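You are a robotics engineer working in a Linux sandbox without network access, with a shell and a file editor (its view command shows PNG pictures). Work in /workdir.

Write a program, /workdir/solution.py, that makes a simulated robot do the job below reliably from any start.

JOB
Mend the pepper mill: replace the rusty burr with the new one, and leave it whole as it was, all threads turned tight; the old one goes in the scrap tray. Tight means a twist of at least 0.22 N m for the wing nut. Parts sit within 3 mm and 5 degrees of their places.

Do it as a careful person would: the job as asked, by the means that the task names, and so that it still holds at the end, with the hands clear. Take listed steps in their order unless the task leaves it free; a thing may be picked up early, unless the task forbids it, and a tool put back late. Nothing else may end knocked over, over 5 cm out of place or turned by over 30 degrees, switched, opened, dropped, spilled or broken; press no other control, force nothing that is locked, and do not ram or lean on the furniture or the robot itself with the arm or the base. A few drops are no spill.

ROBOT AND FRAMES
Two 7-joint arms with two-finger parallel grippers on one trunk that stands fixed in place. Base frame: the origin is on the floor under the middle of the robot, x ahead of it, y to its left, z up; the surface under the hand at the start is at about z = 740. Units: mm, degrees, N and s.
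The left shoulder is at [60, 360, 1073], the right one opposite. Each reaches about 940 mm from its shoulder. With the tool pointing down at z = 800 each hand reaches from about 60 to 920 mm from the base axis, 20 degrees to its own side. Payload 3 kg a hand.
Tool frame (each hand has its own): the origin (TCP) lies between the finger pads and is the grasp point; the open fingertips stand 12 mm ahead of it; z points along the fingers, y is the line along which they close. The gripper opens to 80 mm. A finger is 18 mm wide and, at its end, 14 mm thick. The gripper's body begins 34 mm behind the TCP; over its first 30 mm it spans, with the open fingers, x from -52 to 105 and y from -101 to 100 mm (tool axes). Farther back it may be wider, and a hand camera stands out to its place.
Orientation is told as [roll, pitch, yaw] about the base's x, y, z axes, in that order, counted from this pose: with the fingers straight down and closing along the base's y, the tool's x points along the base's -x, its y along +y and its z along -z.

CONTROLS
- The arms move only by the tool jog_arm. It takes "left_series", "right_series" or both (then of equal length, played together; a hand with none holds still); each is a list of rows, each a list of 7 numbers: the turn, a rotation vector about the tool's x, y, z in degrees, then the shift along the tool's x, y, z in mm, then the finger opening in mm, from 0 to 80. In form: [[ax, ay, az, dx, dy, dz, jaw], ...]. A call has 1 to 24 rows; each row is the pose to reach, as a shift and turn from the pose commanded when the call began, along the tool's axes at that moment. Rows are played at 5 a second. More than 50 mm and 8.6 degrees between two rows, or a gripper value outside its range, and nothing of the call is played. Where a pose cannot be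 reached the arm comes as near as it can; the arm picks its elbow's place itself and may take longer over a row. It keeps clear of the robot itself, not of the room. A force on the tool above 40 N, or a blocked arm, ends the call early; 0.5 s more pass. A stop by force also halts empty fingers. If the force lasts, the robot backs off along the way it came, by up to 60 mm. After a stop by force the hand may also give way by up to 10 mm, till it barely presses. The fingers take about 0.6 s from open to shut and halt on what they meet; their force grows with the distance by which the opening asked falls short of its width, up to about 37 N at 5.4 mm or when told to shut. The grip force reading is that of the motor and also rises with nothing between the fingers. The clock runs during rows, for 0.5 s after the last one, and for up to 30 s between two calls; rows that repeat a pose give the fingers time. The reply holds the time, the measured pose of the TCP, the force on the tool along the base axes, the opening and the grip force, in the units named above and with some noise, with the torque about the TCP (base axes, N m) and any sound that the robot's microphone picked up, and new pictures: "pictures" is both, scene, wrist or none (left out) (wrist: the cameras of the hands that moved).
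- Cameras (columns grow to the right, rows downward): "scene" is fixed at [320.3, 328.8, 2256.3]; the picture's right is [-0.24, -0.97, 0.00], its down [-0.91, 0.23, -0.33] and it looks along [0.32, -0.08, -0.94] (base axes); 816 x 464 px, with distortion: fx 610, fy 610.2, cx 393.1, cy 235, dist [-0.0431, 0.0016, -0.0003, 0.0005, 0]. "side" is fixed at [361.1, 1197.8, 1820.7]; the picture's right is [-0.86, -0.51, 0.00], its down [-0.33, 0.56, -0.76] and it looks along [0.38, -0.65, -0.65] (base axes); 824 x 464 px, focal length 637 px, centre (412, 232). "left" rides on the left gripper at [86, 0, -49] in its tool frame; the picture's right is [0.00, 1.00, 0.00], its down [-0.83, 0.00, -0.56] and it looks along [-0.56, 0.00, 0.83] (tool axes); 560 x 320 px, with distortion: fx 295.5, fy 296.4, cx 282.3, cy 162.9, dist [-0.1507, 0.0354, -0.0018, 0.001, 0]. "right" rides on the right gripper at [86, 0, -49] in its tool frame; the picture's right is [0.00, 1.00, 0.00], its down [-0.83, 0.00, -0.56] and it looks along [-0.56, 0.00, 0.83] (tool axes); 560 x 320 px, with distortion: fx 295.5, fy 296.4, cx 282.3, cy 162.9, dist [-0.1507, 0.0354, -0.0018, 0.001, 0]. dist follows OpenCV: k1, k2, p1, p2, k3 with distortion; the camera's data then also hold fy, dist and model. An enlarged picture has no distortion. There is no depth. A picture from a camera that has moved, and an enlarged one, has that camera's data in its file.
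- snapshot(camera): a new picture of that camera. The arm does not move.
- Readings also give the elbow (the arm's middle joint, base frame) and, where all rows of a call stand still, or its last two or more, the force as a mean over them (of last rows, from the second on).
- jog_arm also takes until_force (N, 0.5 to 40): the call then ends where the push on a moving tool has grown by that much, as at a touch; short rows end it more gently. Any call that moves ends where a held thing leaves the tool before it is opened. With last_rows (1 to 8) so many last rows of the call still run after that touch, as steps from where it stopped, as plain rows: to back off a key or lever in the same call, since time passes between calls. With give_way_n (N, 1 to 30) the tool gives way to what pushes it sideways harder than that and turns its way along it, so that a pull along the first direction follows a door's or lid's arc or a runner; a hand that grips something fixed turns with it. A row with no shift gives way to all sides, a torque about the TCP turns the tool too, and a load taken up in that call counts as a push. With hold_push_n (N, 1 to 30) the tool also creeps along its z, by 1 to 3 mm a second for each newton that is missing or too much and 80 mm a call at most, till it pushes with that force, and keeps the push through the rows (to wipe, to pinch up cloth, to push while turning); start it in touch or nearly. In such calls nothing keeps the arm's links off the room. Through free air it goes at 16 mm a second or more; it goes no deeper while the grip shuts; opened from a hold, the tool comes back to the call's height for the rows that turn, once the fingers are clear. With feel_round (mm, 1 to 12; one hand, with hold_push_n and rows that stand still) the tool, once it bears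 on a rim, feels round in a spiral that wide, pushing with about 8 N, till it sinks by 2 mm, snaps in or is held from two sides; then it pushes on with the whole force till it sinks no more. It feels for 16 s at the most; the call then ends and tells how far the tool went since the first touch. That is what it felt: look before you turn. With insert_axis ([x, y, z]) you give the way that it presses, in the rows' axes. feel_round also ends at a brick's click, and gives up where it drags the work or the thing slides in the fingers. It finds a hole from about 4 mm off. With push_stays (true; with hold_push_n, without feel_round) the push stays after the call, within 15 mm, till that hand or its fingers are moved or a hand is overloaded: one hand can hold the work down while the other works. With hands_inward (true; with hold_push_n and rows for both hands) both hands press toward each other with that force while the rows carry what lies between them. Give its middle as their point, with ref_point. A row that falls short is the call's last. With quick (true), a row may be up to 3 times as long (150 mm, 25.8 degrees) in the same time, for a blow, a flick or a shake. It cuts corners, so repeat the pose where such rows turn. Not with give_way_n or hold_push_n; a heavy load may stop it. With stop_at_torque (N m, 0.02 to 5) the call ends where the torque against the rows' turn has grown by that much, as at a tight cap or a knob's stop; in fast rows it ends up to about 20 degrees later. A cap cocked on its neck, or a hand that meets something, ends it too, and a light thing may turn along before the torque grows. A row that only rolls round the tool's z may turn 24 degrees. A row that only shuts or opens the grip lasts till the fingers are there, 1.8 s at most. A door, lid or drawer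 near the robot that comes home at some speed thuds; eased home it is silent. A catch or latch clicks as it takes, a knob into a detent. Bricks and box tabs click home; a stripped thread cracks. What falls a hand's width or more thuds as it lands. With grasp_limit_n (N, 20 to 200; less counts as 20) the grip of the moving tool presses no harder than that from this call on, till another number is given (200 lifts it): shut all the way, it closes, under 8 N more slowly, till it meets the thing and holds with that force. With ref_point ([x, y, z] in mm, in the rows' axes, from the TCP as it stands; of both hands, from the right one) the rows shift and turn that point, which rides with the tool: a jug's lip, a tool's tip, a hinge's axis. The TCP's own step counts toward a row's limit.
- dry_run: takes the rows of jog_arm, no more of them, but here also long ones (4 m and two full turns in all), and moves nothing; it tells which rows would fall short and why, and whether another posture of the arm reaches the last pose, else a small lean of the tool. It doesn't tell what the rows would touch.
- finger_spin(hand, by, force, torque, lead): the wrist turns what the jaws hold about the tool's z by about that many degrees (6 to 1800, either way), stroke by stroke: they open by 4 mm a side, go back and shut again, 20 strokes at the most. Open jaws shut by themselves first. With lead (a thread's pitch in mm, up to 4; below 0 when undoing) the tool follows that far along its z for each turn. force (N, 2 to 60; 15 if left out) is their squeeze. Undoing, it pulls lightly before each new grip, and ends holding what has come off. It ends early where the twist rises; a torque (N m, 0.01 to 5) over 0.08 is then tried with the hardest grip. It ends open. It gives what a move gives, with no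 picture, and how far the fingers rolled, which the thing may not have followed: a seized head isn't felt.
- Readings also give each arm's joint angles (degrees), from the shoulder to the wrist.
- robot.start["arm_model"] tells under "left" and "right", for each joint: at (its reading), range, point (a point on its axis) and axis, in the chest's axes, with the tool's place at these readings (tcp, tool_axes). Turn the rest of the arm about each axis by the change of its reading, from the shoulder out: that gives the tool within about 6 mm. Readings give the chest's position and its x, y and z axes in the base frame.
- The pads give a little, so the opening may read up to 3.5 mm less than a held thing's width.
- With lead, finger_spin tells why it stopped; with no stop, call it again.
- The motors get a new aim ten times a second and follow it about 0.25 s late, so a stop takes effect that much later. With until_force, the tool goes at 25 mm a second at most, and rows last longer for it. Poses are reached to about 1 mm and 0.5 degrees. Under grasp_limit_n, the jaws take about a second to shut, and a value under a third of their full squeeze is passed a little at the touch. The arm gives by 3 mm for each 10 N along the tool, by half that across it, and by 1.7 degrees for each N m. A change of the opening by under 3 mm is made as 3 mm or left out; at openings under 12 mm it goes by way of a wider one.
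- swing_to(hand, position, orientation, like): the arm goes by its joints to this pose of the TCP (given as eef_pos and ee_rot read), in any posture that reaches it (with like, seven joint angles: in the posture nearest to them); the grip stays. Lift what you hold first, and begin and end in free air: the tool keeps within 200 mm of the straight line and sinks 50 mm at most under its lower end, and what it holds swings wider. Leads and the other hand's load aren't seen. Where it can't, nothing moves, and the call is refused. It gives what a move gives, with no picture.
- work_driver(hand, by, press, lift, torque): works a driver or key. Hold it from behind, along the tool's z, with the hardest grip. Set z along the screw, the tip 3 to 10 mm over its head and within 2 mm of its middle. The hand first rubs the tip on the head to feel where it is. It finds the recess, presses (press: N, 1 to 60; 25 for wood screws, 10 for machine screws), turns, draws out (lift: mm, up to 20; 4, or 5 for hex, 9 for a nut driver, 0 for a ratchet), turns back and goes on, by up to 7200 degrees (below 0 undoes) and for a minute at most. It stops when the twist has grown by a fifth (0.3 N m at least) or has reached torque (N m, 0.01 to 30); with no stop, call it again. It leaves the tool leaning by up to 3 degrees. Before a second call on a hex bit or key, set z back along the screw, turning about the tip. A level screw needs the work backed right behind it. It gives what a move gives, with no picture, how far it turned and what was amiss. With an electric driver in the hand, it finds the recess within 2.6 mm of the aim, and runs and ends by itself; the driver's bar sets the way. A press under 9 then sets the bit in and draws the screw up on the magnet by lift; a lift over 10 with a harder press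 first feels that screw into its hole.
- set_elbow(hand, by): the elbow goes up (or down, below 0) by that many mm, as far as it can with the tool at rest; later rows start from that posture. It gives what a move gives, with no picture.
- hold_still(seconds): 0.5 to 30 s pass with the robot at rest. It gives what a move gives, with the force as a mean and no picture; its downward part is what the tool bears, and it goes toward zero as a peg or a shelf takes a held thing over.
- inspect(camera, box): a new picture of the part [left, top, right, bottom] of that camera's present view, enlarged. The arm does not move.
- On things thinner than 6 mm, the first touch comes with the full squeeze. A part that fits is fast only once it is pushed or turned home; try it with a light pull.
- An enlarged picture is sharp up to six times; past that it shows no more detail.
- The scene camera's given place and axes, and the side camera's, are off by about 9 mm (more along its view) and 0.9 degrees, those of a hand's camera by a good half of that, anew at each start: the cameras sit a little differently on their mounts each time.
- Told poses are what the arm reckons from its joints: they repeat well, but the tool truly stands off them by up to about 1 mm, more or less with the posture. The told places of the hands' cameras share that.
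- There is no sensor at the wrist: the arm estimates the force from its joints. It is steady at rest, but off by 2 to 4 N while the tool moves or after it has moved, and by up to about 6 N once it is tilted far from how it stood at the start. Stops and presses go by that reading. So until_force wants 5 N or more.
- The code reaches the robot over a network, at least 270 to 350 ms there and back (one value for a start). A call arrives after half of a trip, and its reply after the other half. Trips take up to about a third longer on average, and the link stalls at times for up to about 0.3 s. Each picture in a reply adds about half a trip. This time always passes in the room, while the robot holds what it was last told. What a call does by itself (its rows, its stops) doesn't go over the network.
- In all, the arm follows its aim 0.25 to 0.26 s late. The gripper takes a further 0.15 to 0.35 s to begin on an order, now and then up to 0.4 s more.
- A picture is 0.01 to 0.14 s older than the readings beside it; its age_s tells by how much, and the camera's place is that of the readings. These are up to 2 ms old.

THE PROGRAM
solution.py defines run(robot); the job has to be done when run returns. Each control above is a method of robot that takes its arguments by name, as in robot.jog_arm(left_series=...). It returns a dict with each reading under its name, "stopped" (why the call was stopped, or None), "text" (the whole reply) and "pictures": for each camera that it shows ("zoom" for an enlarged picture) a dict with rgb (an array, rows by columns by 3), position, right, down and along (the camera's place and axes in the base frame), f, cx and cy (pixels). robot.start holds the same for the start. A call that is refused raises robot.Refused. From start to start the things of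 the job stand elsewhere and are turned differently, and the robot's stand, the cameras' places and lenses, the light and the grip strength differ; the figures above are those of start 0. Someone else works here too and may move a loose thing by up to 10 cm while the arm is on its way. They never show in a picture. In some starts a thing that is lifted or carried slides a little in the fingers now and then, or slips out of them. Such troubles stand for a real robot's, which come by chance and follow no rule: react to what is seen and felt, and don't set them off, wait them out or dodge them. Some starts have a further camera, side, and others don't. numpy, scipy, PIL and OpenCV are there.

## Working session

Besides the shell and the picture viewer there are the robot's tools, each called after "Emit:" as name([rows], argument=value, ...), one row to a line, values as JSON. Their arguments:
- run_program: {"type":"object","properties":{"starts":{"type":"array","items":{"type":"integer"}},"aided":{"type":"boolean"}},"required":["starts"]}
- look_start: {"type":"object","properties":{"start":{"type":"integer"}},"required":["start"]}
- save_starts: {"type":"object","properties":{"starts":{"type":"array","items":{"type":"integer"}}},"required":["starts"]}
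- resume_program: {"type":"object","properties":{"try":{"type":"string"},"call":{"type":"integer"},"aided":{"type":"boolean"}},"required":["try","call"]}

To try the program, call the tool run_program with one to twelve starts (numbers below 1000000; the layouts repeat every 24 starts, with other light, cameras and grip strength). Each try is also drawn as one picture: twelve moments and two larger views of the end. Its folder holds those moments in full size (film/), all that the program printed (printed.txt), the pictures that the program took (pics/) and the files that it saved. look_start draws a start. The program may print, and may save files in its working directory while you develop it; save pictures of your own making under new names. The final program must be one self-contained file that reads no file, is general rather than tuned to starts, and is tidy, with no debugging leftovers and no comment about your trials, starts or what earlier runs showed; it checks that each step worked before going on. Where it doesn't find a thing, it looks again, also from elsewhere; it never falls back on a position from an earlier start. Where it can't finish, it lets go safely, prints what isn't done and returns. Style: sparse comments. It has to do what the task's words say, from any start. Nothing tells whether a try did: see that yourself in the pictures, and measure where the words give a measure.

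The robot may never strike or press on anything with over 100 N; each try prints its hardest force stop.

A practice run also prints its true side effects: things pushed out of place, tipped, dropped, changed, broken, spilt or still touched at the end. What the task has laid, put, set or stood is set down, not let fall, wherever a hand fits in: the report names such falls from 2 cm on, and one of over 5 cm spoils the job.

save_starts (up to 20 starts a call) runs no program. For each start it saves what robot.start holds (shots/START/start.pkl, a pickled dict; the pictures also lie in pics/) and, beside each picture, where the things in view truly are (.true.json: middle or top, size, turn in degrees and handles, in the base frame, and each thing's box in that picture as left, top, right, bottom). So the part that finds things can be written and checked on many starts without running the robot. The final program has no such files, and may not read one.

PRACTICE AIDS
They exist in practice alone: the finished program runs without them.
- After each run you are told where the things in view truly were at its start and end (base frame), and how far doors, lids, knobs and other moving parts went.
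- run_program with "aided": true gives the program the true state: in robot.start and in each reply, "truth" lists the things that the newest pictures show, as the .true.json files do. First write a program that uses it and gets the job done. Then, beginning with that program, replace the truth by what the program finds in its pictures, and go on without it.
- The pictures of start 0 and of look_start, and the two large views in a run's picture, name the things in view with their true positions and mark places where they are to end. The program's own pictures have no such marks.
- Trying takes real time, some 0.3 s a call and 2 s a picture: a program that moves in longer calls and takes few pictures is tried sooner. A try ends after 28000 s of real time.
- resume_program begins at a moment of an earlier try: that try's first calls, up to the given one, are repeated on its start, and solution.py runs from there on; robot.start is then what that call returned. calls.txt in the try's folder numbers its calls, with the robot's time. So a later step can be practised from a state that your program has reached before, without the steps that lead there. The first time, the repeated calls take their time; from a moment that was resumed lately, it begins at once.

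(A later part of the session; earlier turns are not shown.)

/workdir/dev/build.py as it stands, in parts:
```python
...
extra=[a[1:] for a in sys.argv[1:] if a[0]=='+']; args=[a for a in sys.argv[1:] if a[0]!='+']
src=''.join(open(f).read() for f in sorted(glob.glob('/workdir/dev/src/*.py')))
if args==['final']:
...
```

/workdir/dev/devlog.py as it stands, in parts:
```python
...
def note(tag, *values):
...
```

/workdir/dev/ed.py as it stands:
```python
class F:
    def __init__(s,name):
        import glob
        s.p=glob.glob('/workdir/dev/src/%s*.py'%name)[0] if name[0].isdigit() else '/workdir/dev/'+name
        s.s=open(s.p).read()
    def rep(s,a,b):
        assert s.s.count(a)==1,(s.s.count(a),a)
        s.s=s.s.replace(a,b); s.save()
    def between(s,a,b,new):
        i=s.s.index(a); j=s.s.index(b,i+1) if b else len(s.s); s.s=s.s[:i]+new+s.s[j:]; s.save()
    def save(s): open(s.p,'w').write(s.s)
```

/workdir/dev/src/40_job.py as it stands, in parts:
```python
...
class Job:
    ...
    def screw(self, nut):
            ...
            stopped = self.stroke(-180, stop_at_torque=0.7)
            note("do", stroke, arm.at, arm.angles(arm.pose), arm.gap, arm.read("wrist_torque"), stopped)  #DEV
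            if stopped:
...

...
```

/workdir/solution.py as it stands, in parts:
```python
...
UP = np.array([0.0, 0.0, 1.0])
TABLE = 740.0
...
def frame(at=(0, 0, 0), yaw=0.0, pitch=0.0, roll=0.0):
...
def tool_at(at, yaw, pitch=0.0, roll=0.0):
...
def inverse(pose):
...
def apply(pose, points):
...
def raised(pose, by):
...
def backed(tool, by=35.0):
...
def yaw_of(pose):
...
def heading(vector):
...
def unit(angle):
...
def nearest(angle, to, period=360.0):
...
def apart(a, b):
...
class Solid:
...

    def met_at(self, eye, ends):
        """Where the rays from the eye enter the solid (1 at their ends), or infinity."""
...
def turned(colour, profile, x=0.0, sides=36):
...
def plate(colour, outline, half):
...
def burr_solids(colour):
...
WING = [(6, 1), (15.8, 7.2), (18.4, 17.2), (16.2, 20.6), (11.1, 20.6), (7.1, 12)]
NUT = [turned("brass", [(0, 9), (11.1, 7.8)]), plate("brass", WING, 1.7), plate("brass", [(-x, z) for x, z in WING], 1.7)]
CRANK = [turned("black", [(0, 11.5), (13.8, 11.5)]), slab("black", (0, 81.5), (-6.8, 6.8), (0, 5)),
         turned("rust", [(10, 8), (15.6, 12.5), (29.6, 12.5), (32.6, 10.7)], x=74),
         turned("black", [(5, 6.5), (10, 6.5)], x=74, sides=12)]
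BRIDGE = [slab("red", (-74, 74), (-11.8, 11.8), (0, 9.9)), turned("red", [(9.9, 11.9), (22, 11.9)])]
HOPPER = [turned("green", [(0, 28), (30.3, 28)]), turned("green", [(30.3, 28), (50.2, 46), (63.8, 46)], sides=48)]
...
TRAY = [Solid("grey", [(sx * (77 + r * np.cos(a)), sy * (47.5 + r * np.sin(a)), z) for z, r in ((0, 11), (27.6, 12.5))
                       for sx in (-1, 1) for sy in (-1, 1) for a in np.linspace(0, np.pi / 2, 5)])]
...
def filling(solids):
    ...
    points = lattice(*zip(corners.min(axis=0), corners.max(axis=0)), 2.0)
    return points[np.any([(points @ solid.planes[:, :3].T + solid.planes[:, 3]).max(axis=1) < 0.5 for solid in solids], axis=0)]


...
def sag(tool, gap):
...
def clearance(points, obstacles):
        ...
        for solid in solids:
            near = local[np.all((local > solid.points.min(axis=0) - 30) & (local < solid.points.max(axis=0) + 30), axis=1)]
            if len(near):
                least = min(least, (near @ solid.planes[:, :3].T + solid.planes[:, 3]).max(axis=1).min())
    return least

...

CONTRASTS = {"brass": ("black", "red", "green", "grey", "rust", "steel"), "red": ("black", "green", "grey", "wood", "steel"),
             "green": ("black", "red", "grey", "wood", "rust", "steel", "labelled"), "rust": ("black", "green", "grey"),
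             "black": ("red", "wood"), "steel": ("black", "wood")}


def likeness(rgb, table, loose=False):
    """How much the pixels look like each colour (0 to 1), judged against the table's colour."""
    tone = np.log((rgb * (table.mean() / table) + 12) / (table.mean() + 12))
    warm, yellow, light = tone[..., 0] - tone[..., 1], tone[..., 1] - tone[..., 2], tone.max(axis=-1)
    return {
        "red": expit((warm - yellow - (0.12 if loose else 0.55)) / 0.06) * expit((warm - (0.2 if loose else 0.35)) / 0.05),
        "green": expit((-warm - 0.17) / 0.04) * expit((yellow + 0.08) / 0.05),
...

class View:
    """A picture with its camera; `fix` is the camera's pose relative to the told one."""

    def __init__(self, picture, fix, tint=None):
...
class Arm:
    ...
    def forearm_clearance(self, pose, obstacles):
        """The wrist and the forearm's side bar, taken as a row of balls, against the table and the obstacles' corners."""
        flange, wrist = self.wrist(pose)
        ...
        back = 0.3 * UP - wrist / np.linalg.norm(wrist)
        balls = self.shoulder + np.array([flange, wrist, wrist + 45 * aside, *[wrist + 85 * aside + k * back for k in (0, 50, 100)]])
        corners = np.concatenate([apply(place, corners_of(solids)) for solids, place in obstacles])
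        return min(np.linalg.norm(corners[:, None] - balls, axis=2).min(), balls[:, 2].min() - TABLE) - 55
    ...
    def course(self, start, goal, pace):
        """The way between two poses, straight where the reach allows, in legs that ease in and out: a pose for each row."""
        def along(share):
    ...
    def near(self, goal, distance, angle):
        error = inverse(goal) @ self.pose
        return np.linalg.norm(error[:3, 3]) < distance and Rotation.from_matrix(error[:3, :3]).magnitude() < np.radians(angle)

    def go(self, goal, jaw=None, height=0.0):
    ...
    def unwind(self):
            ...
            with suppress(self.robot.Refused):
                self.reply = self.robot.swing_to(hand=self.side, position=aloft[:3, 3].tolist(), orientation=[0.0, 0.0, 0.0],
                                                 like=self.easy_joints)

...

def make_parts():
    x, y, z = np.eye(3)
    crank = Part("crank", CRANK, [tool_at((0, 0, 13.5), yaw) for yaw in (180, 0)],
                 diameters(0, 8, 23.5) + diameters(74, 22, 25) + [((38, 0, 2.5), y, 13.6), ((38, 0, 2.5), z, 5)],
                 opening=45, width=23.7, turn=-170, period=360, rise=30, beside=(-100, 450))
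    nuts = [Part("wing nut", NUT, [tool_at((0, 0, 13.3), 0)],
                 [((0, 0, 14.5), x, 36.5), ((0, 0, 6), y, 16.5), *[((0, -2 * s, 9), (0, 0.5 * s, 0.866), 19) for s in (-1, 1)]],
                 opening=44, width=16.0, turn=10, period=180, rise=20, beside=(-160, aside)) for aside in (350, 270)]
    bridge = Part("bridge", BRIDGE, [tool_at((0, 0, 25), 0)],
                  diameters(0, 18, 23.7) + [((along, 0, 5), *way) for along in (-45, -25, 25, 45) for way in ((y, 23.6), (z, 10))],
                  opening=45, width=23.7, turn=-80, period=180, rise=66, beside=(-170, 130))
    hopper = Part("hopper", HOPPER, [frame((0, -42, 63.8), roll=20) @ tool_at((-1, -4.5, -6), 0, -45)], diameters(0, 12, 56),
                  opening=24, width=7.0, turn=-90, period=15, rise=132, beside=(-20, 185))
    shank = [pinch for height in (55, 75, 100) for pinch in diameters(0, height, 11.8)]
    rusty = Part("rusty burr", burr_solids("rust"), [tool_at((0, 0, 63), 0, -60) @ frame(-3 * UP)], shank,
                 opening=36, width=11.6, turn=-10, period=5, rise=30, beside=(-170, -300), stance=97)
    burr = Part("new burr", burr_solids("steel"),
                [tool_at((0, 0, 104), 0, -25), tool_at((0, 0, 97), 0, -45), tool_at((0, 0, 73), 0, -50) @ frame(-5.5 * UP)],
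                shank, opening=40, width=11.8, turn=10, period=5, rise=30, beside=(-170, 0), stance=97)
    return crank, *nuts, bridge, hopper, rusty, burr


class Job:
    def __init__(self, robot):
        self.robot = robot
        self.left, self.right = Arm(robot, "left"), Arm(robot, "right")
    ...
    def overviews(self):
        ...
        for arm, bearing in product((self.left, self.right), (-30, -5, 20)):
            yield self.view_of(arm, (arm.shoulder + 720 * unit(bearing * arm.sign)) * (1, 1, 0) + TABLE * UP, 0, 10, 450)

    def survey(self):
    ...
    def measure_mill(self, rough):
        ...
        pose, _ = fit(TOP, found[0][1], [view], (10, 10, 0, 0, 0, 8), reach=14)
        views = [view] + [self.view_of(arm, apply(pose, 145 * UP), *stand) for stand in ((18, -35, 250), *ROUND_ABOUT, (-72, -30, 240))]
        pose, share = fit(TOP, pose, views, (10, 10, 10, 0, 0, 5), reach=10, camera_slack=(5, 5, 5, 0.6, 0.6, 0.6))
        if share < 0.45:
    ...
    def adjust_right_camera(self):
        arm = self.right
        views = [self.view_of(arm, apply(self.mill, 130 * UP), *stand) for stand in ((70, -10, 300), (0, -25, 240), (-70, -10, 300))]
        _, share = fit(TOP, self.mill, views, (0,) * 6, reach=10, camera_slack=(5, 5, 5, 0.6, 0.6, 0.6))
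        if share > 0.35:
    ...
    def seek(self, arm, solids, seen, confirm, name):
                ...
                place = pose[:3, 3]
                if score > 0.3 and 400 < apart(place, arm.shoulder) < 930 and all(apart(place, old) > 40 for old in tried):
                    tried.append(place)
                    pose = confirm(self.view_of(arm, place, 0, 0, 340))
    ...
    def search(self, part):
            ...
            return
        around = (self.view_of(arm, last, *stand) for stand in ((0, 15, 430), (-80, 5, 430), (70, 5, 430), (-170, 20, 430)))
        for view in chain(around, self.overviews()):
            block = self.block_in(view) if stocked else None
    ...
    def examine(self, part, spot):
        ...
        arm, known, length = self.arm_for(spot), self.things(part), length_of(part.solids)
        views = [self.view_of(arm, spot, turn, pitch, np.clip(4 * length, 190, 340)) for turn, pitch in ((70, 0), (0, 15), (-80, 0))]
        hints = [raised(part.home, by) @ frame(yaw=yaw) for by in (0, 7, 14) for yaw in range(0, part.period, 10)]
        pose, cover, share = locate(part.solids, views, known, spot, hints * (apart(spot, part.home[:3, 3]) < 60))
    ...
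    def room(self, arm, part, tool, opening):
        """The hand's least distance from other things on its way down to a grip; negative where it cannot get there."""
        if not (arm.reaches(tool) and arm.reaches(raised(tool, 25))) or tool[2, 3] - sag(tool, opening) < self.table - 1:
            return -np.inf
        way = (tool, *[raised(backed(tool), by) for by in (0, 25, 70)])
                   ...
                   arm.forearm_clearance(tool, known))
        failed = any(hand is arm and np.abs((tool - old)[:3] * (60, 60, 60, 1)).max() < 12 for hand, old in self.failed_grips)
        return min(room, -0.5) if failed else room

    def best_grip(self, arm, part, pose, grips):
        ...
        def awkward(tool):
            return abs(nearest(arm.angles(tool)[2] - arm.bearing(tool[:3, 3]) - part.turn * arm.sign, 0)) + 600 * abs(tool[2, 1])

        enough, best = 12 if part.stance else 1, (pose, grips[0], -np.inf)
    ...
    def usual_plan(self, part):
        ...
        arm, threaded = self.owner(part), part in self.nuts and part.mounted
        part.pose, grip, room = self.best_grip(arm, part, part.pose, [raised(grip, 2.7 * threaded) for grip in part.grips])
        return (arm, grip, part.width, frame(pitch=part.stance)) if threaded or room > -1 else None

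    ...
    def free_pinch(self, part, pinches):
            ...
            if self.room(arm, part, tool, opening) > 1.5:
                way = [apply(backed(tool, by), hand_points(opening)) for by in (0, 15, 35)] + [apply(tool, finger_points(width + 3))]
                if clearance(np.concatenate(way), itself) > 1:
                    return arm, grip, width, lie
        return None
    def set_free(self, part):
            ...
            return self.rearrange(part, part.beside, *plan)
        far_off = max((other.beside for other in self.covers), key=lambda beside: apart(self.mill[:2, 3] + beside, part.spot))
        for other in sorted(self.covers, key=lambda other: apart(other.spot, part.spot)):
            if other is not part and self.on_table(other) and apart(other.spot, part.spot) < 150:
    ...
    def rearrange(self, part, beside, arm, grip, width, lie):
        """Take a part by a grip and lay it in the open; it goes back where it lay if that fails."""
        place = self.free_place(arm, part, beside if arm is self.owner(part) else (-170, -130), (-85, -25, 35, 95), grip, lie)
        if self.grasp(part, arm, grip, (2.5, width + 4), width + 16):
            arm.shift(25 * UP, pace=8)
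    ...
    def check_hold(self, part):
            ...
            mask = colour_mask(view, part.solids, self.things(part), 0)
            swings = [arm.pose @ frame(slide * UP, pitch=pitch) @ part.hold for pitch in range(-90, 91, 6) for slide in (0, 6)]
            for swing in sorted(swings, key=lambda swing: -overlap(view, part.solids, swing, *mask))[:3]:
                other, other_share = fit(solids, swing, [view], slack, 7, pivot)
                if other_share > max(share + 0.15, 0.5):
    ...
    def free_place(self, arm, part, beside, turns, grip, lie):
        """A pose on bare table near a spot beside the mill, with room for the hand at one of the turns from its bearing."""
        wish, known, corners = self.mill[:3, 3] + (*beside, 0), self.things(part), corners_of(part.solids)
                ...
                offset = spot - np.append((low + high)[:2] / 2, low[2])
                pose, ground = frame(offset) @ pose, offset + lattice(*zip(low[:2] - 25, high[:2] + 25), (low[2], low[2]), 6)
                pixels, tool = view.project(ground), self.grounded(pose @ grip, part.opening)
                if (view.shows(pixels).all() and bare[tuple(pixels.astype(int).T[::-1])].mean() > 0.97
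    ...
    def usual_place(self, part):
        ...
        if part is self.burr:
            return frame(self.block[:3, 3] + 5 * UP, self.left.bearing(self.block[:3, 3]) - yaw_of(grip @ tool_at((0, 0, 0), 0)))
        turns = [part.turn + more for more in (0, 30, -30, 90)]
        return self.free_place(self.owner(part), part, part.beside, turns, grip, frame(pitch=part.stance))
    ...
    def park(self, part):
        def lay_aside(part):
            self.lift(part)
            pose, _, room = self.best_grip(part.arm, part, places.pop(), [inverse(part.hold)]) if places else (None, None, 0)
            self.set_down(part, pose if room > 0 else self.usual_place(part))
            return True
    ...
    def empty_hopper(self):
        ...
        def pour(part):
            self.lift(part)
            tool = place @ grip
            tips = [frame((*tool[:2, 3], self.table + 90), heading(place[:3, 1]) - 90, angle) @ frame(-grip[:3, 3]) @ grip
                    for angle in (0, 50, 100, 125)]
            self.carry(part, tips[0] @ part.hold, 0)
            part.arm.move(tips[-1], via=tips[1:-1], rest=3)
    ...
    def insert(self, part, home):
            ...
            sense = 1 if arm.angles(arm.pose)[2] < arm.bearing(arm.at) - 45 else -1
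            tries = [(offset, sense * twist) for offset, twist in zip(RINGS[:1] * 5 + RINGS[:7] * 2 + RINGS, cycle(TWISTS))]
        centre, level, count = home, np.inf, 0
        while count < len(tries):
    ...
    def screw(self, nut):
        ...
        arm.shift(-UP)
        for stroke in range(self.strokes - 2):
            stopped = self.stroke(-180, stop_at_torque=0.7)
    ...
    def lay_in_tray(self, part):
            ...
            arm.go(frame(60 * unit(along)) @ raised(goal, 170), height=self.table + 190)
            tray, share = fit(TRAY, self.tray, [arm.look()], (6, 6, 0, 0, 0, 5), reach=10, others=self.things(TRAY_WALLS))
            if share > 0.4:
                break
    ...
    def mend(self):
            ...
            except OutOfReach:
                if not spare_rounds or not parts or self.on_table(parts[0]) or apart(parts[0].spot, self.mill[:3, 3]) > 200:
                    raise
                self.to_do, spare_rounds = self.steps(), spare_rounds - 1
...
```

```bash
cd /workdir && cp solution.py /tmp/before.py && cat > /tmp/e.py <<'E'
import sys; sys.path.insert(0,'/workdir/dev')
from ed import *
def wrap(name, line_part, at, indent):
    f=F(name); assert f.s.count(line_part)==1,(f.s.count(line_part),line_part)
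    i=f.s.index(line_part); j=f.s.index(at,i)
    assert '\n' not in f.s[i:j]
    f.s=f.s[:j].rstrip(' ')+'\n'+' '*indent+f.s[j:]; f.save()
wrap('10','NUT = [turned(','plate("brass", [(-x',7)
f=F('10')
f.rep("""    return points[np.any([(points @ solid.planes[:, :3].T + solid.planes[:, 3]).max(axis=1) < 0.5 for solid in solids], axis=0)]
""","""    return points[np.any([solid.distance(points) < 0.5 for solid in solids], axis=0)]
""")
f.rep("""            near = local[np.all((local > solid.points.min(axis=0) - 30) & (local < solid.points.max(axis=0) + 30), axis=1)]
            if len(near):
                least = min(least, (near @ solid.planes[:, :3].T + solid.planes[:, 3]).max(axis=1).min())
""","""            low, high = solid.points.min(axis=0) - 30, solid.points.max(axis=0) + 30
            near = local[np.all((local > low) & (local < high), axis=1)]
            if len(near):
                least = min(least, solid.distance(near).min())
""")
f.rep("""    def met_at(self, eye, ends):""","""    def distance(self, points):
        return (points @ self.planes[:, :3].T + self.planes[:, 3]).max(axis=1)

    def met_at(self, eye, ends):""")
f=F('20')
f.between('CONTRASTS = ','\n\ndef likeness','''CONTRASTS = {
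    "brass": ("black", "red", "green", "grey", "rust", "steel"),
    "red": ("black", "green", "grey", "wood", "steel"),
    "green": ("black", "red", "grey", "wood", "rust", "steel", "labelled"),
    "rust": ("black", "green", "grey"),
    "black": ("red", "wood"),
    "steel": ("black", "wood"),
}
''')
f.between('    return {\n        "red"','\n\nclass View','''    reddish, warmth = (0.12, 0.2) if loose else (0.55, 0.35)
    neutral = expit((0.12 - np.abs(warm)) / 0.04)
    dull = expit((-light - 0.24) / 0.04) * expit((0.08 - yellow) / 0.03)
    return {
        "red": expit((warm - yellow - reddish) / 0.06) * expit((warm - warmth) / 0.05),
        "green": expit((-warm - 0.17) / 0.04) * expit((yellow + 0.08) / 0.05),
        "brass": (expit((yellow - 0.3) / 0.06) * expit((yellow - np.minimum(warm + 0.1, 0.5)) / 0.05)
                  * expit(warm / 0.03)),
        "wood": expit((yellow - 0.17) / 0.04) * expit((0.33 - warm) / 0.04) * expit((warm - 0.05) / 0.03),
        "rust": expit((warm - 0.3) / 0.05) * expit((yellow - 0.05) / 0.06) * expit((warm - yellow + 0.1) / 0.06),
        "black": expit((-light - 0.85) / 0.12) * expit((0.25 - np.abs(warm)) / 0.06),
        "grey": np.maximum(expit((-yellow - 0.09) / 0.025), expit((-light - 0.55) / 0.08)) * neutral,
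        "steel": np.maximum(expit((-yellow - 0.08) / 0.02), dull) * neutral * expit((light + 0.8) / 0.06),
        "table": expit((0.13 - np.hypot(warm, yellow)) / 0.02) * expit((light + 0.6) / 0.08),
    }
''')
f=F('30')
f.rep("""The wrist and the forearm's side bar, taken as a row of balls, against the table and the obstacles' corners.""","""The wrist and the forearm's side bar, taken as balls, against the table and the obstacles' corners.""")
f.rep("""        balls = self.shoulder + np.array([flange, wrist, wrist + 45 * aside, *[wrist + 85 * aside + k * back for k in (0, 50, 100)]])
""","""        bar = [wrist + 85 * aside + k * back for k in (0, 50, 100)]
        balls = self.shoulder + np.array([flange, wrist, wrist + 45 * aside, *bar])
""")
f.rep("""The way between two poses, straight where the reach allows, in legs that ease in and out: a pose for each row.""","""The way between two poses, straight where the reach allows, in legs of rows that ease in and out.""")
f.rep("""        return np.linalg.norm(error[:3, 3]) < distance and Rotation.from_matrix(error[:3, :3]).magnitude() < np.radians(angle)
""","""        turn = np.degrees(Rotation.from_matrix(error[:3, :3]).magnitude())
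        return np.linalg.norm(error[:3, 3]) < distance and turn < angle
""")
f.rep("""position=aloft[:3, 3].tolist(), orientation=[0.0, 0.0, 0.0],
                                                 like=self.easy_joints)""","""position=aloft[:3, 3].tolist(),
                                                 orientation=[0.0, 0.0, 0.0], like=self.easy_joints)""")
f=F('40')
f.between('def make_parts():','\n\nclass Job','''def make_parts():
    x, y, z = np.eye(3)
    crank = Part("crank", CRANK, [tool_at((0, 0, 13.5), yaw) for yaw in (180, 0)],
                 diameters(0, 8, 23.5) + diameters(74, 22, 25) + [((38, 0, 2.5), y, 13.6), ((38, 0, 2.5), z, 5)],
                 opening=45, width=23.7, turn=-170, period=360, rise=30, beside=(-100, 450))
    slanting = [((0, -2 * side, 9), (0, 0.5 * side, 0.866), 19) for side in (-1, 1)]
    nuts = [Part("wing nut", NUT, [tool_at((0, 0, 13.3), 0)], [((0, 0, 14.5), x, 36.5), ((0, 0, 6), y, 16.5), *slanting],
                 opening=44, width=16.0, turn=10, period=180, rise=20, beside=(-160, aside)) for aside in (350, 270)]
    bar = [((along, 0, 5), *way) for along in (-45, -25, 25, 45) for way in ((y, 23.6), (z, 10))]
    bridge = Part("bridge", BRIDGE, [tool_at((0, 0, 25), 0)], diameters(0, 18, 23.7) + bar,
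                  opening=45, width=23.7, turn=-80, period=180, rise=66, beside=(-170, 130))
    rim = frame((0, -42, 63.8), roll=20) @ tool_at((-1, -4.5, -6), 0, -45)
    hopper = Part("hopper", HOPPER, [rim], diameters(0, 12, 56),
                  opening=24, width=7.0, turn=-90, period=15, rise=132, beside=(-20, 185))
    shank = [pinch for height in (55, 75, 100) for pinch in diameters(0, height, 11.8)]
    rusty = Part("rusty burr", burr_solids("rust"), [backed(tool_at((0, 0, 63), 0, -60), 3)], shank,
                 opening=36, width=11.6, turn=-10, period=5, rise=30, beside=(-170, -300), stance=97)
    leaning = [tool_at((0, 0, 104), 0, -25), tool_at((0, 0, 97), 0, -45), backed(tool_at((0, 0, 73), 0, -50), 5.5)]
    burr = Part("new burr", burr_solids("steel"), leaning, shank,
                opening=40, width=11.8, turn=10, period=5, rise=30, beside=(-170, 0), stance=97)
    return crank, *nuts, bridge, hopper, rusty, burr
''')
f.rep("""    nuts = [Part("wing nut", NUT, [tool_at((0, 0, 13.3), 0)], [((0, 0, 14.5), x, 36.5), ((0, 0, 6), y, 16.5), *slanting],
""","""    nuts = [Part("wing nut", NUT, [tool_at((0, 0, 13.3), 0)],
                 [((0, 0, 14.5), x, 36.5), ((0, 0, 6), y, 16.5), *slanting],
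""")
f.rep("""            yield self.view_of(arm, (arm.shoulder + 720 * unit(bearing * arm.sign)) * (1, 1, 0) + TABLE * UP, 0, 10, 450)
""","""            spot = (arm.shoulder + 720 * unit(bearing * arm.sign)) * (1, 1, 0) + TABLE * UP
            yield self.view_of(arm, spot, 0, 10, 450)
""")
f.rep("""        views = [view] + [self.view_of(arm, apply(pose, 145 * UP), *stand) for stand in ((18, -35, 250), *ROUND_ABOUT, (-72, -30, 240))]
""","""        stands = ((18, -35, 250), *ROUND_ABOUT, (-72, -30, 240))
        views = [view] + [self.view_of(arm, apply(pose, 145 * UP), *stand) for stand in stands]
""")
f.rep("""        arm = self.right
        views = [self.view_of(arm, apply(self.mill, 130 * UP), *stand) for stand in ((70, -10, 300), (0, -25, 240), (-70, -10, 300))]
""","""        arm, stands = self.right, ((70, -10, 300), (0, -25, 240), (-70, -10, 300))
        views = [self.view_of(arm, apply(self.mill, 130 * UP), *stand) for stand in stands]
""")
f.rep("""                if score > 0.3 and 400 < apart(place, arm.shoulder) < 930 and all(apart(place, old) > 40 for old in tried):
""","""                fresh = all(apart(place, old) > 40 for old in tried)
                if score > 0.3 and fresh and 400 < apart(place, arm.shoulder) < 930:
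""")
f.rep("""        around = (self.view_of(arm, last, *stand) for stand in ((0, 15, 430), (-80, 5, 430), (70, 5, 430), (-170, 20, 430)))
""","""        around = (self.view_of(arm, last, *stand, 430) for stand in ((0, 15), (-80, 5), (70, 5), (-170, 20)))
""")
f.rep("""        views = [self.view_of(arm, spot, turn, pitch, np.clip(4 * length, 190, 340)) for turn, pitch in ((70, 0), (0, 15), (-80, 0))]
""","""        distance = np.clip(4 * length, 190, 340)
        views = [self.view_of(arm, spot, *stand, distance) for stand in ((70, 0), (0, 15), (-80, 0))]
""")
f.rep("""        if not (arm.reaches(tool) and arm.reaches(raised(tool, 25))) or tool[2, 3] - sag(tool, opening) < self.table - 1:
""","""        too_low = tool[2, 3] - sag(tool, opening) < self.table - 1
        if too_low or not (arm.reaches(tool) and arm.reaches(raised(tool, 25))):
""")
f.rep("""        failed = any(hand is arm and np.abs((tool - old)[:3] * (60, 60, 60, 1)).max() < 12 for hand, old in self.failed_grips)
""","""        failed = any(hand is arm and np.abs((tool - old)[:3] * (60, 60, 60, 1)).max() < 12
                     for hand, old in self.failed_grips)
""")
f.rep("""            return abs(nearest(arm.angles(tool)[2] - arm.bearing(tool[:3, 3]) - part.turn * arm.sign, 0)) + 600 * abs(tool[2, 1])
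""","""            turn = arm.angles(tool)[2] - arm.bearing(tool[:3, 3])
            return abs(nearest(turn - part.turn * arm.sign, 0)) + 600 * abs(tool[2, 1])
""")
f.rep("""        part.pose, grip, room = self.best_grip(arm, part, part.pose, [raised(grip, 2.7 * threaded) for grip in part.grips])
""","""        grips = [raised(grip, 2.7 * threaded) for grip in part.grips]
        part.pose, grip, room = self.best_grip(arm, part, part.pose, grips)
""")
f.rep("""                way = [apply(backed(tool, by), hand_points(opening)) for by in (0, 15, 35)] + [apply(tool, finger_points(width + 3))]
                if clearance(np.concatenate(way), itself) > 1:
""","""                way = [apply(backed(tool, by), hand_points(opening)) for by in (0, 15, 35)]
                if clearance(np.concatenate([*way, apply(tool, finger_points(width + 3))]), itself) > 1:
""")
f.rep("""        far_off = max((other.beside for other in self.covers), key=lambda beside: apart(self.mill[:2, 3] + beside, part.spot))
""","""        far_off = max(self.covers, key=lambda other: apart(self.mill[:2, 3] + other.beside, part.spot)).beside
""")
f.rep("""        place = self.free_place(arm, part, beside if arm is self.owner(part) else (-170, -130), (-85, -25, 35, 95), grip, lie)
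""","""        beside = beside if arm is self.owner(part) else (-170, -130)
        place = self.free_place(arm, part, beside, (-85, -25, 35, 95), grip, lie)
""")
f.rep("""            swings = [arm.pose @ frame(slide * UP, pitch=pitch) @ part.hold for pitch in range(-90, 91, 6) for slide in (0, 6)]
""","""            swings = [arm.pose @ frame(slide * UP, pitch=pitch) @ part.hold
                      for pitch in range(-90, 91, 6) for slide in (0, 6)]
""")
f.rep("""A pose on bare table near a spot beside the mill, with room for the hand at one of the turns from its bearing.""","""A pose on bare table near a spot beside the mill, with room for the hand at one of the turns.""")
f.rep("""                pose, ground = frame(offset) @ pose, offset + lattice(*zip(low[:2] - 25, high[:2] + 25), (low[2], low[2]), 6)
""","""                pose = frame(offset) @ pose
                ground = offset + lattice(*zip(low[:2] - 25, high[:2] + 25), (low[2], low[2]), 6)
""")
f.rep("""            return frame(self.block[:3, 3] + 5 * UP, self.left.bearing(self.block[:3, 3]) - yaw_of(grip @ tool_at((0, 0, 0), 0)))
""","""            socket = self.block[:3, 3] + 5 * UP
            return frame(socket, self.left.bearing(socket) - yaw_of(grip @ tool_at((0, 0, 0), 0)))
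""")
f.rep("""            pose, _, room = self.best_grip(part.arm, part, places.pop(), [inverse(part.hold)]) if places else (None, None, 0)
""","""            pose, room = None, 0
            if places:
                pose, _, room = self.best_grip(part.arm, part, places.pop(), [inverse(part.hold)])
""")
f.rep("""            tool = place @ grip
            tips = [frame((*tool[:2, 3], self.table + 90), heading(place[:3, 1]) - 90, angle) @ frame(-grip[:3, 3]) @ grip
                    for angle in (0, 50, 100, 125)]
""","""            pivot = frame((*(place @ grip)[:2, 3], self.table + 90), heading(place[:3, 1]) - 90)
            tips = [pivot @ frame(pitch=angle) @ frame(-grip[:3, 3]) @ grip for angle in (0, 50, 100, 125)]
""")
f.rep("""            tries = [(offset, sense * twist) for offset, twist in zip(RINGS[:1] * 5 + RINGS[:7] * 2 + RINGS, cycle(TWISTS))]
""","""            tries = list(zip(RINGS[:1] * 5 + RINGS[:7] * 2 + RINGS, cycle(sense * twist for twist in TWISTS)))
""")
f.rep("""            tray, share = fit(TRAY, self.tray, [arm.look()], (6, 6, 0, 0, 0, 5), reach=10, others=self.things(TRAY_WALLS))
""","""            tray, share = fit(TRAY, self.tray, [arm.look()], (6, 6, 0, 0, 0, 5), 10, others=self.things(TRAY_WALLS))
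""")
f.rep("""                if not spare_rounds or not parts or self.on_table(parts[0]) or apart(parts[0].spot, self.mill[:3, 3]) > 200:
""","""                in_mill = any(not self.on_table(part) and apart(part.spot, self.mill[:3, 3]) < 200 for part in parts)
                if not (in_mill and spare_rounds):
""")
f.rep("""        for stroke in range(self.strokes - 2):""","""        for _ in range(self.strokes - 2):""")
f.rep("""note("do", stroke, ""","""note("do", _, """)
E
python /tmp/e.py && python dev/build.py final && python dev/lint.py; awk 'length>120 {print FNR": "$0}' solution.py; diff /tmp/before.py solution.py | grep -c '^[<>]'
```

```text
1640 lines
undefined set()
long []
137
```

```bash
cd /workdir && python dev/t_room.py | head -8 && python dev/build.py
```

```text
crank       room   11.8 tool [800.  120.  924.5] [   0.    0. -210.] [27. 68.] 0.01s
  parked 8.537736462515939e-07
crank       room   30.0 tool [700.  570.  753.5] [   0.    0. -152.] [123.  36.] 0.01s
wing nut    room    3.0 tool [800. 180. 898.] [0. 0. 0.] [45. 62.] 0.01s
wing nut    room    0.3 tool [800.  180.  895.3] [0. 0. 0.] [45. 62.] 0.02s
wing nut    room    4.1 tool [800. 180. 898.] [ 0.  0. 30.] [45. 62.] 0.01s
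wing nut    room    1.4 tool [800.  180.  895.3] [ 0.  0. 30.] [45. 62.] 0.01s
wing nut    room    4.1 tool [800. 180. 898.] [ 0.  0. 60.] [45. 62.] 0.01s
1759 lines
```

Emit:
run_program(starts=[60,61,62,63,64,65,66,67,68,69,70,71], aided=true)

```text
start 60: the program ran to its end; ended at 1124 s after 463 calls; force stops 0; side effects: none; picture: runs/042_start60/film.png
truly, at the start (base frame, mm): burr middle [788.0, -50.0, 813.0], turned -59.0 degrees; green hopper middle [800.0, 120.0, 840.0], turned -90.0 degrees; red bridge middle [800.0, 120.0, 883.0], turned -90.0 degrees; crank middle [833.0, 101.0, 927.0], turned -30.0 degrees; wing nut middle [800.0, 180.0, 892.0], turned -90.0 degrees; wing nut middle [800.0, 60.0, 892.0], turned -90.0 degrees; rusty burr middle [800.0, 120.0, 861.0], turned -90.0 degrees; scrap tray top [820.0, -195.0, 744.0], turned -90.0 degrees
truly, at the end (base frame, mm): burr middle [800.0, 120.0, 861.0], turned -28.0 degrees; green hopper middle [801.0, 119.0, 840.0], turned -97.0 degrees; red bridge middle [801.0, 119.0, 883.0], turned -90.0 degrees; crank middle [834.0, 102.0, 927.0], turned -28.0 degrees; wing nut middle [800.0, 180.0, 893.0], turned 133.0 degrees; wing nut middle [800.0, 60.0, 892.0], turned -175.0 degrees; rusty burr middle [819.0, -185.0, 756.0], turned 90.0 degrees; scrap tray top [820.0, -195.0, 744.0], turned -90.0 degrees
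The mill is mended.

start 61: the program ran to its end; ended at 1142 s after 478 calls; force stops 0; side effects: none; picture: runs/042_start61/film.png
truly, at the start (base frame, mm): burr middle [670.0, 64.0, 813.0], turned -109.0 degrees; green hopper middle [800.0, 120.0, 840.0], turned -90.0 degrees; red bridge middle [800.0, 120.0, 883.0], turned -90.0 degrees; crank middle [833.0, 101.0, 927.0], turned -30.0 degrees; wing nut middle [800.0, 180.0, 892.0], turned -90.0 degrees; wing nut middle [800.0, 60.0, 892.0], turned -90.0 degrees; rusty burr middle [800.0, 120.0, 861.0], turned -90.0 degrees; scrap tray top [820.0, -195.0, 744.0], turned -90.0 degrees
truly, at the end (base frame, mm): burr middle [800.0, 120.0, 861.0], turned -148.0 degrees; green hopper middle [801.0, 119.0, 840.0], turned -94.0 degrees; red bridge middle [801.0, 119.0, 883.0], turned -90.0 degrees; crank middle [834.0, 101.0, 927.0], turned -28.0 degrees; wing nut middle [800.0, 180.0, 893.0], turned 119.0 degrees; wing nut middle [800.0, 60.0, 892.0], turned -162.0 degrees; rusty burr middle [820.0, -206.0, 756.0], turned 90.0 degrees; scrap tray top [820.0, -195.0, 744.0], turned -90.0 degrees
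The mill is mended.

start 62: the program ran to its end; ended at 214 s after 92 calls; force stops 0; side effects: none; picture: runs/042_start62/film.png
truly, at the start (base frame, mm): burr middle [654.0, -29.0, 813.0], turned -107.0 degrees; green hopper middle [800.0, 120.0, 840.0], turned -90.0 degrees; red bridge middle [800.0, 120.0, 883.0], turned -90.0 degrees; crank middle [833.0, 101.0, 927.0], turned -30.0 degrees; wing nut middle [800.0, 180.0, 892.0], turned -90.0 degrees; wing nut middle [800.0, 60.0, 892.0], turned -90.0 degrees; rusty burr middle [800.0, 120.0, 861.0], turned -90.0 degrees; scrap tray top [820.0, -195.0, 744.0], turned -90.0 degrees; spindle block middle [654.0, -29.0, 750.0], turned -107.0 degrees
truly, at the end (base frame, mm): burr middle [654.0, -29.0, 813.0], turned -107.0 degrees; green hopper middle [800.0, 120.0, 840.0], turned -90.0 degrees; red bridge middle [800.0, 120.0, 883.0], turned -90.0 degrees; crank middle [833.0, 101.0, 927.0], turned -30.0 degrees; wing nut middle [800.0, 180.0, 892.0], turned -90.0 degrees; wing nut middle [800.0, 60.0, 892.0], turned -90.0 degrees; rusty burr middle [800.0, 120.0, 861.0], turned -90.0 degrees; scrap tray top [820.0, -195.0, 744.0], turned -90.0 degrees
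Stopped: the mill is not to be seen. Not done: find the mill, the tray and the new burr; take off the crank; take off the first wing nut; take off the second wing nut; take off the bridge; take off the hopper; clear the base; lay the rusty burr in the tray; put in the new burr; put on the hopper; put on the bridge; screw on the first wing nut; screw on the second wing nut; tighten both wing nuts fully; put on the crank.

start 63: the program ran to its end; ended at 1370 s after 525 calls; force stops 0; side effects: none; picture: runs/042_start63/film.png
truly, at the start (base frame, mm): burr middle [637.0, 38.0, 813.0], turned -96.0 degrees; green hopper middle [800.0, 120.0, 840.0], turned -90.0 degrees; red bridge middle [800.0, 120.0, 883.0], turned -90.0 degrees; crank middle [833.0, 101.0, 927.0], turned -30.0 degrees; wing nut middle [800.0, 180.0, 892.0], turned -90.0 degrees; wing nut middle [800.0, 60.0, 892.0], turned -90.0 degrees; rusty burr middle [800.0, 120.0, 861.0], turned -90.0 degrees; scrap tray top [820.0, -195.0, 744.0], turned -90.0 degrees; scrap tray middle [820.0, -195.0, 754.0], turned -90.0 degrees
truly, at the end (base frame, mm): burr middle [801.0, 120.0, 861.0], turned -89.0 degrees; green hopper middle [801.0, 120.0, 840.0], turned -93.0 degrees; red bridge middle [801.0, 119.0, 883.0], turned -90.0 degrees; crank middle [834.0, 101.0, 927.0], turned -29.0 degrees; wing nut middle [800.0, 180.0, 893.0], turned -92.0 degrees; wing nut middle [800.0, 60.0, 892.0], turned -102.0 degrees; rusty burr middle [821.0, -193.0, 757.0], turned 89.0 degrees; scrap tray top [820.0, -195.0, 744.0], turned -90.0 degrees
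The mill is mended.

start 64: the program ran to its end; ended at 1135 s after 477 calls; force stops 0; side effects: none; picture: runs/042_start64/film.png
truly, at the start (base frame, mm): burr middle [776.0, -53.0, 813.0], turned -103.0 degrees; green hopper middle [800.0, 120.0, 840.0], turned -90.0 degrees; red bridge middle [800.0, 120.0, 883.0], turned -90.0 degrees; crank middle [833.0, 101.0, 927.0], turned -30.0 degrees; wing nut middle [800.0, 180.0, 892.0], turned -90.0 degrees; wing nut middle [800.0, 60.0, 892.0], turned -90.0 degrees; rusty burr middle [800.0, 120.0, 861.0], turned -90.0 degrees; scrap tray top [820.0, -195.0, 744.0], turned -90.0 degrees
truly, at the end (base frame, mm): burr middle [800.0, 120.0, 861.0], turned -148.0 degrees; green hopper middle [800.0, 120.0, 840.0], turned -100.0 degrees; red bridge middle [801.0, 120.0, 883.0], turned -90.0 degrees; crank middle [834.0, 102.0, 927.0], turned -28.0 degrees; wing nut middle [800.0, 180.0, 893.0], turned 86.0 degrees; wing nut middle [800.0, 60.0, 892.0], turned -118.0 degrees; rusty burr middle [819.0, -193.0, 757.0], turned 91.0 degrees; scrap tray top [820.0, -194.0, 744.0], turned -90.0 degrees
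The mill is mended.

start 65: the program ran to its end; ended at 1271 s after 539 calls; force stops 0; side effects: none; picture: runs/042_start65/film.png
truly, at the start (base frame, mm): burr middle [666.0, 15.0, 813.0], turned -66.0 degrees; green hopper middle [800.0, 120.0, 840.0], turned -90.0 degrees; red bridge middle [800.0, 120.0, 883.0], turned -90.0 degrees; crank middle [833.0, 101.0, 927.0], turned -30.0 degrees; wing nut middle [800.0, 180.0, 892.0], turned -90.0 degrees; wing nut middle [800.0, 60.0, 892.0], turned -90.0 degrees; rusty burr middle [800.0, 120.0, 861.0], turned -90.0 degrees; scrap tray top [820.0, -195.0, 744.0], turned -90.0 degrees; spindle block middle [666.0, 15.0, 750.0], turned -66.0 degrees; scrap tray middle [820.0, -195.0, 754.0], turned -90.0 degrees
truly, at the end (base frame, mm): burr middle [800.0, 119.0, 861.0], turned -88.0 degrees; green hopper middle [800.0, 120.0, 840.0], turned -97.0 degrees; red bridge middle [801.0, 119.0, 883.0], turned -90.0 degrees; crank middle [834.0, 101.0, 927.0], turned -28.0 degrees; wing nut middle [800.0, 180.0, 893.0], turned 128.0 degrees; wing nut middle [800.0, 60.0, 892.0], turned -171.0 degrees; rusty burr middle [816.0, -198.0, 757.0], turned 91.0 degrees; scrap tray top [820.0, -195.0, 744.0], turned -90.0 degrees
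The mill is mended.

start 66: the program ran to its end; ended at 1184 s after 481 calls; force stops 0; side effects: none; picture: runs/042_start66/film.png
truly, at the start (base frame, mm): burr middle [669.0, -46.0, 813.0], turned -98.0 degrees; green hopper middle [800.0, 120.0, 840.0], turned -90.0 degrees; red bridge middle [800.0, 120.0, 883.0], turned -90.0 degrees; crank middle [833.0, 101.0, 927.0], turned -30.0 degrees; wing nut middle [800.0, 180.0, 892.0], turned -90.0 degrees; wing nut middle [800.0, 60.0, 892.0], turned -90.0 degrees; rusty burr middle [800.0, 120.0, 861.0], turned -90.0 degrees; scrap tray top [820.0, -195.0, 744.0], turned -90.0 degrees; scrap tray middle [820.0, -195.0, 754.0], turned -90.0 degrees; spindle block middle [669.0, -46.0, 750.0], turned -98.0 degrees
truly, at the end (base frame, mm): burr middle [800.0, 119.0, 861.0], turned -87.0 degrees; green hopper middle [800.0, 119.0, 840.0], turned -95.0 degrees; red bridge middle [801.0, 119.0, 883.0], turned -90.0 degrees; crank middle [834.0, 102.0, 927.0], turned -27.0 degrees; wing nut middle [800.0, 180.0, 893.0], turned 121.0 degrees; wing nut middle [800.0, 60.0, 892.0], turned 151.0 degrees; rusty burr middle [819.0, -196.0, 756.0], turned 95.0 degrees; scrap tray top [820.0, -195.0, 744.0], turned -90.0 degrees
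The mill is mended.

start 67: the program ran to its end; ended at 1141 s after 467 calls; force stops 0; side effects: none; picture: runs/042_start67/film.png
truly, at the start (base frame, mm): burr middle [642.0, -38.0, 813.0], turned -126.0 degrees; green hopper middle [800.0, 120.0, 840.0], turned -90.0 degrees; red bridge middle [800.0, 120.0, 883.0], turned -90.0 degrees; crank middle [833.0, 101.0, 927.0], turned -30.0 degrees; wing nut middle [800.0, 180.0, 892.0], turned -90.0 degrees; wing nut middle [800.0, 60.0, 892.0], turned -90.0 degrees; rusty burr middle [800.0, 120.0, 861.0], turned -90.0 degrees; scrap tray top [820.0, -195.0, 744.0], turned -90.0 degrees; spindle block middle [642.0, -38.0, 750.0], turned -126.0 degrees
truly, at the end (base frame, mm): burr middle [800.0, 119.0, 861.0], turned -148.0 degrees; green hopper middle [801.0, 120.0, 840.0], turned -97.0 degrees; red bridge middle [801.0, 120.0, 883.0], turned -90.0 degrees; crank middle [834.0, 101.0, 927.0], turned -28.0 degrees; wing nut middle [800.0, 180.0, 893.0], turned 86.0 degrees; wing nut middle [800.0, 60.0, 892.0], turned -130.0 degrees; rusty burr middle [819.0, -196.0, 757.0], turned 92.0 degrees; scrap tray top [820.0, -195.0, 744.0], turned -90.0 degrees
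The mill is mended.

start 68: the program ran to its end; ended at 1191 s after 506 calls; force stops 0; side effects: none; picture: runs/042_start68/film.png
truly, at the start (base frame, mm): burr middle [689.0, -30.0, 813.0], turned -116.0 degrees; green hopper middle [800.0, 120.0, 840.0], turned -90.0 degrees; red bridge middle [800.0, 120.0, 883.0], turned -90.0 degrees; crank middle [833.0, 101.0, 927.0], turned -30.0 degrees; wing nut middle [800.0, 180.0, 892.0], turned -90.0 degrees; wing nut middle [800.0, 60.0, 892.0], turned -90.0 degrees; rusty burr middle [800.0, 120.0, 861.0], turned -90.0 degrees; scrap tray top [820.0, -195.0, 744.0], turned -90.0 degrees
truly, at the end (base frame, mm): burr middle [800.0, 120.0, 861.0], turned -149.0 degrees; green hopper middle [800.0, 120.0, 840.0], turned -92.0 degrees; red bridge middle [801.0, 119.0, 883.0], turned -90.0 degrees; crank middle [834.0, 101.0, 927.0], turned -29.0 degrees; wing nut middle [800.0, 180.0, 893.0], turned 81.0 degrees; wing nut middle [800.0, 60.0, 892.0], turned -119.0 degrees; rusty burr middle [819.0, -202.0, 757.0], turned 92.0 degrees; scrap tray top [820.0, -195.0, 744.0], turned -90.0 degrees
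The mill is mended.

start 69: the program ran to its end; ended at 1192 s after 496 calls; force stops 0; side effects: none; picture: runs/042_start69/film.png
truly, at the start (base frame, mm): burr middle [709.0, -69.0, 813.0], turned -59.0 degrees; green hopper middle [800.0, 120.0, 840.0], turned -90.0 degrees; red bridge middle [800.0, 120.0, 883.0], turned -90.0 degrees; crank middle [833.0, 101.0, 927.0], turned -30.0 degrees; wing nut middle [800.0, 180.0, 892.0], turned -90.0 degrees; wing nut middle [800.0, 60.0, 892.0], turned -90.0 degrees; rusty burr middle [800.0, 120.0, 861.0], turned -90.0 degrees; scrap tray top [820.0, -195.0, 744.0], turned -90.0 degrees; spindle block middle [709.0, -69.0, 750.0], turned -59.0 degrees
truly, at the end (base frame, mm): burr middle [800.0, 120.0, 861.0], turned -89.0 degrees; green hopper middle [801.0, 120.0, 840.0], turned -95.0 degrees; red bridge middle [801.0, 119.0, 883.0], turned -90.0 degrees; crank middle [834.0, 101.0, 927.0], turned -29.0 degrees; wing nut middle [800.0, 180.0, 893.0], turned 135.0 degrees; wing nut middle [800.0, 60.0, 892.0], turned 141.0 degrees; rusty burr middle [820.0, -187.0, 757.0], turned 90.0 degrees; scrap tray top [820.0, -195.0, 744.0], turned -90.0 degrees
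The mill is mended.

start 70: the program ran to its end; ended at 1128 s after 464 calls; force stops 0; side effects: none; picture: runs/042_start70/film.png
truly, at the start (base frame, mm): burr middle [636.0, -21.0, 813.0], turned -88.0 degrees; green hopper middle [800.0, 120.0, 840.0], turned -90.0 degrees; red bridge middle [800.0, 120.0, 883.0], turned -90.0 degrees; crank middle [833.0, 101.0, 927.0], turned -30.0 degrees; wing nut middle [800.0, 180.0, 892.0], turned -90.0 degrees; wing nut middle [800.0, 60.0, 892.0], turned -90.0 degrees; rusty burr middle [800.0, 120.0, 861.0], turned -90.0 degrees; scrap tray top [820.0, -195.0, 744.0], turned -90.0 degrees; spindle block middle [636.0, -21.0, 750.0], turned -88.0 degrees; scrap tray middle [820.0, -195.0, 754.0], turned -90.0 degrees
truly, at the end (base frame, mm): burr middle [800.0, 120.0, 861.0], turned -88.0 degrees; green hopper middle [801.0, 119.0, 840.0], turned -90.0 degrees; red bridge middle [801.0, 119.0, 883.0], turned -90.0 degrees; crank middle [834.0, 101.0, 927.0], turned -28.0 degrees; wing nut middle [800.0, 180.0, 893.0], turned 114.0 degrees; wing nut middle [800.0, 60.0, 892.0], turned -158.0 degrees; rusty burr middle [819.0, -195.0, 757.0], turned 91.0 degrees; scrap tray top [820.0, -195.0, 744.0], turned -90.0 degrees
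The mill is mended.

start 71: the program ran to its end; ended at 1180 s after 501 calls; force stops 0; side effects: none; picture: runs/042_start71/film.png
truly, at the start (base frame, mm): burr middle [732.0, -52.0, 813.0], turned -80.0 degrees; green hopper middle [800.0, 120.0, 840.0], turned -90.0 degrees; red bridge middle [800.0, 120.0, 883.0], turned -90.0 degrees; crank middle [833.0, 101.0, 927.0], turned -30.0 degrees; wing nut middle [800.0, 180.0, 892.0], turned -90.0 degrees; wing nut middle [800.0, 60.0, 892.0], turned -90.0 degrees; rusty burr middle [800.0, 120.0, 861.0], turned -90.0 degrees; scrap tray top [820.0, -195.0, 744.0], turned -90.0 degrees
truly, at the end (base frame, mm): burr middle [801.0, 119.0, 861.0], turned -89.0 degrees; green hopper middle [800.0, 120.0, 840.0], turned -93.0 degrees; red bridge middle [801.0, 119.0, 883.0], turned -90.0 degrees; crank middle [834.0, 100.0, 927.0], turned -29.0 degrees; wing nut middle [800.0, 180.0, 893.0], turned 147.0 degrees; wing nut middle [800.0, 60.0, 892.0], turned 176.0 degrees; rusty burr middle [819.0, -195.0, 757.0], turned 91.0 degrees; scrap tray top [820.0, -195.0, 744.0], turned -90.0 degrees
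The mill is mended.
```

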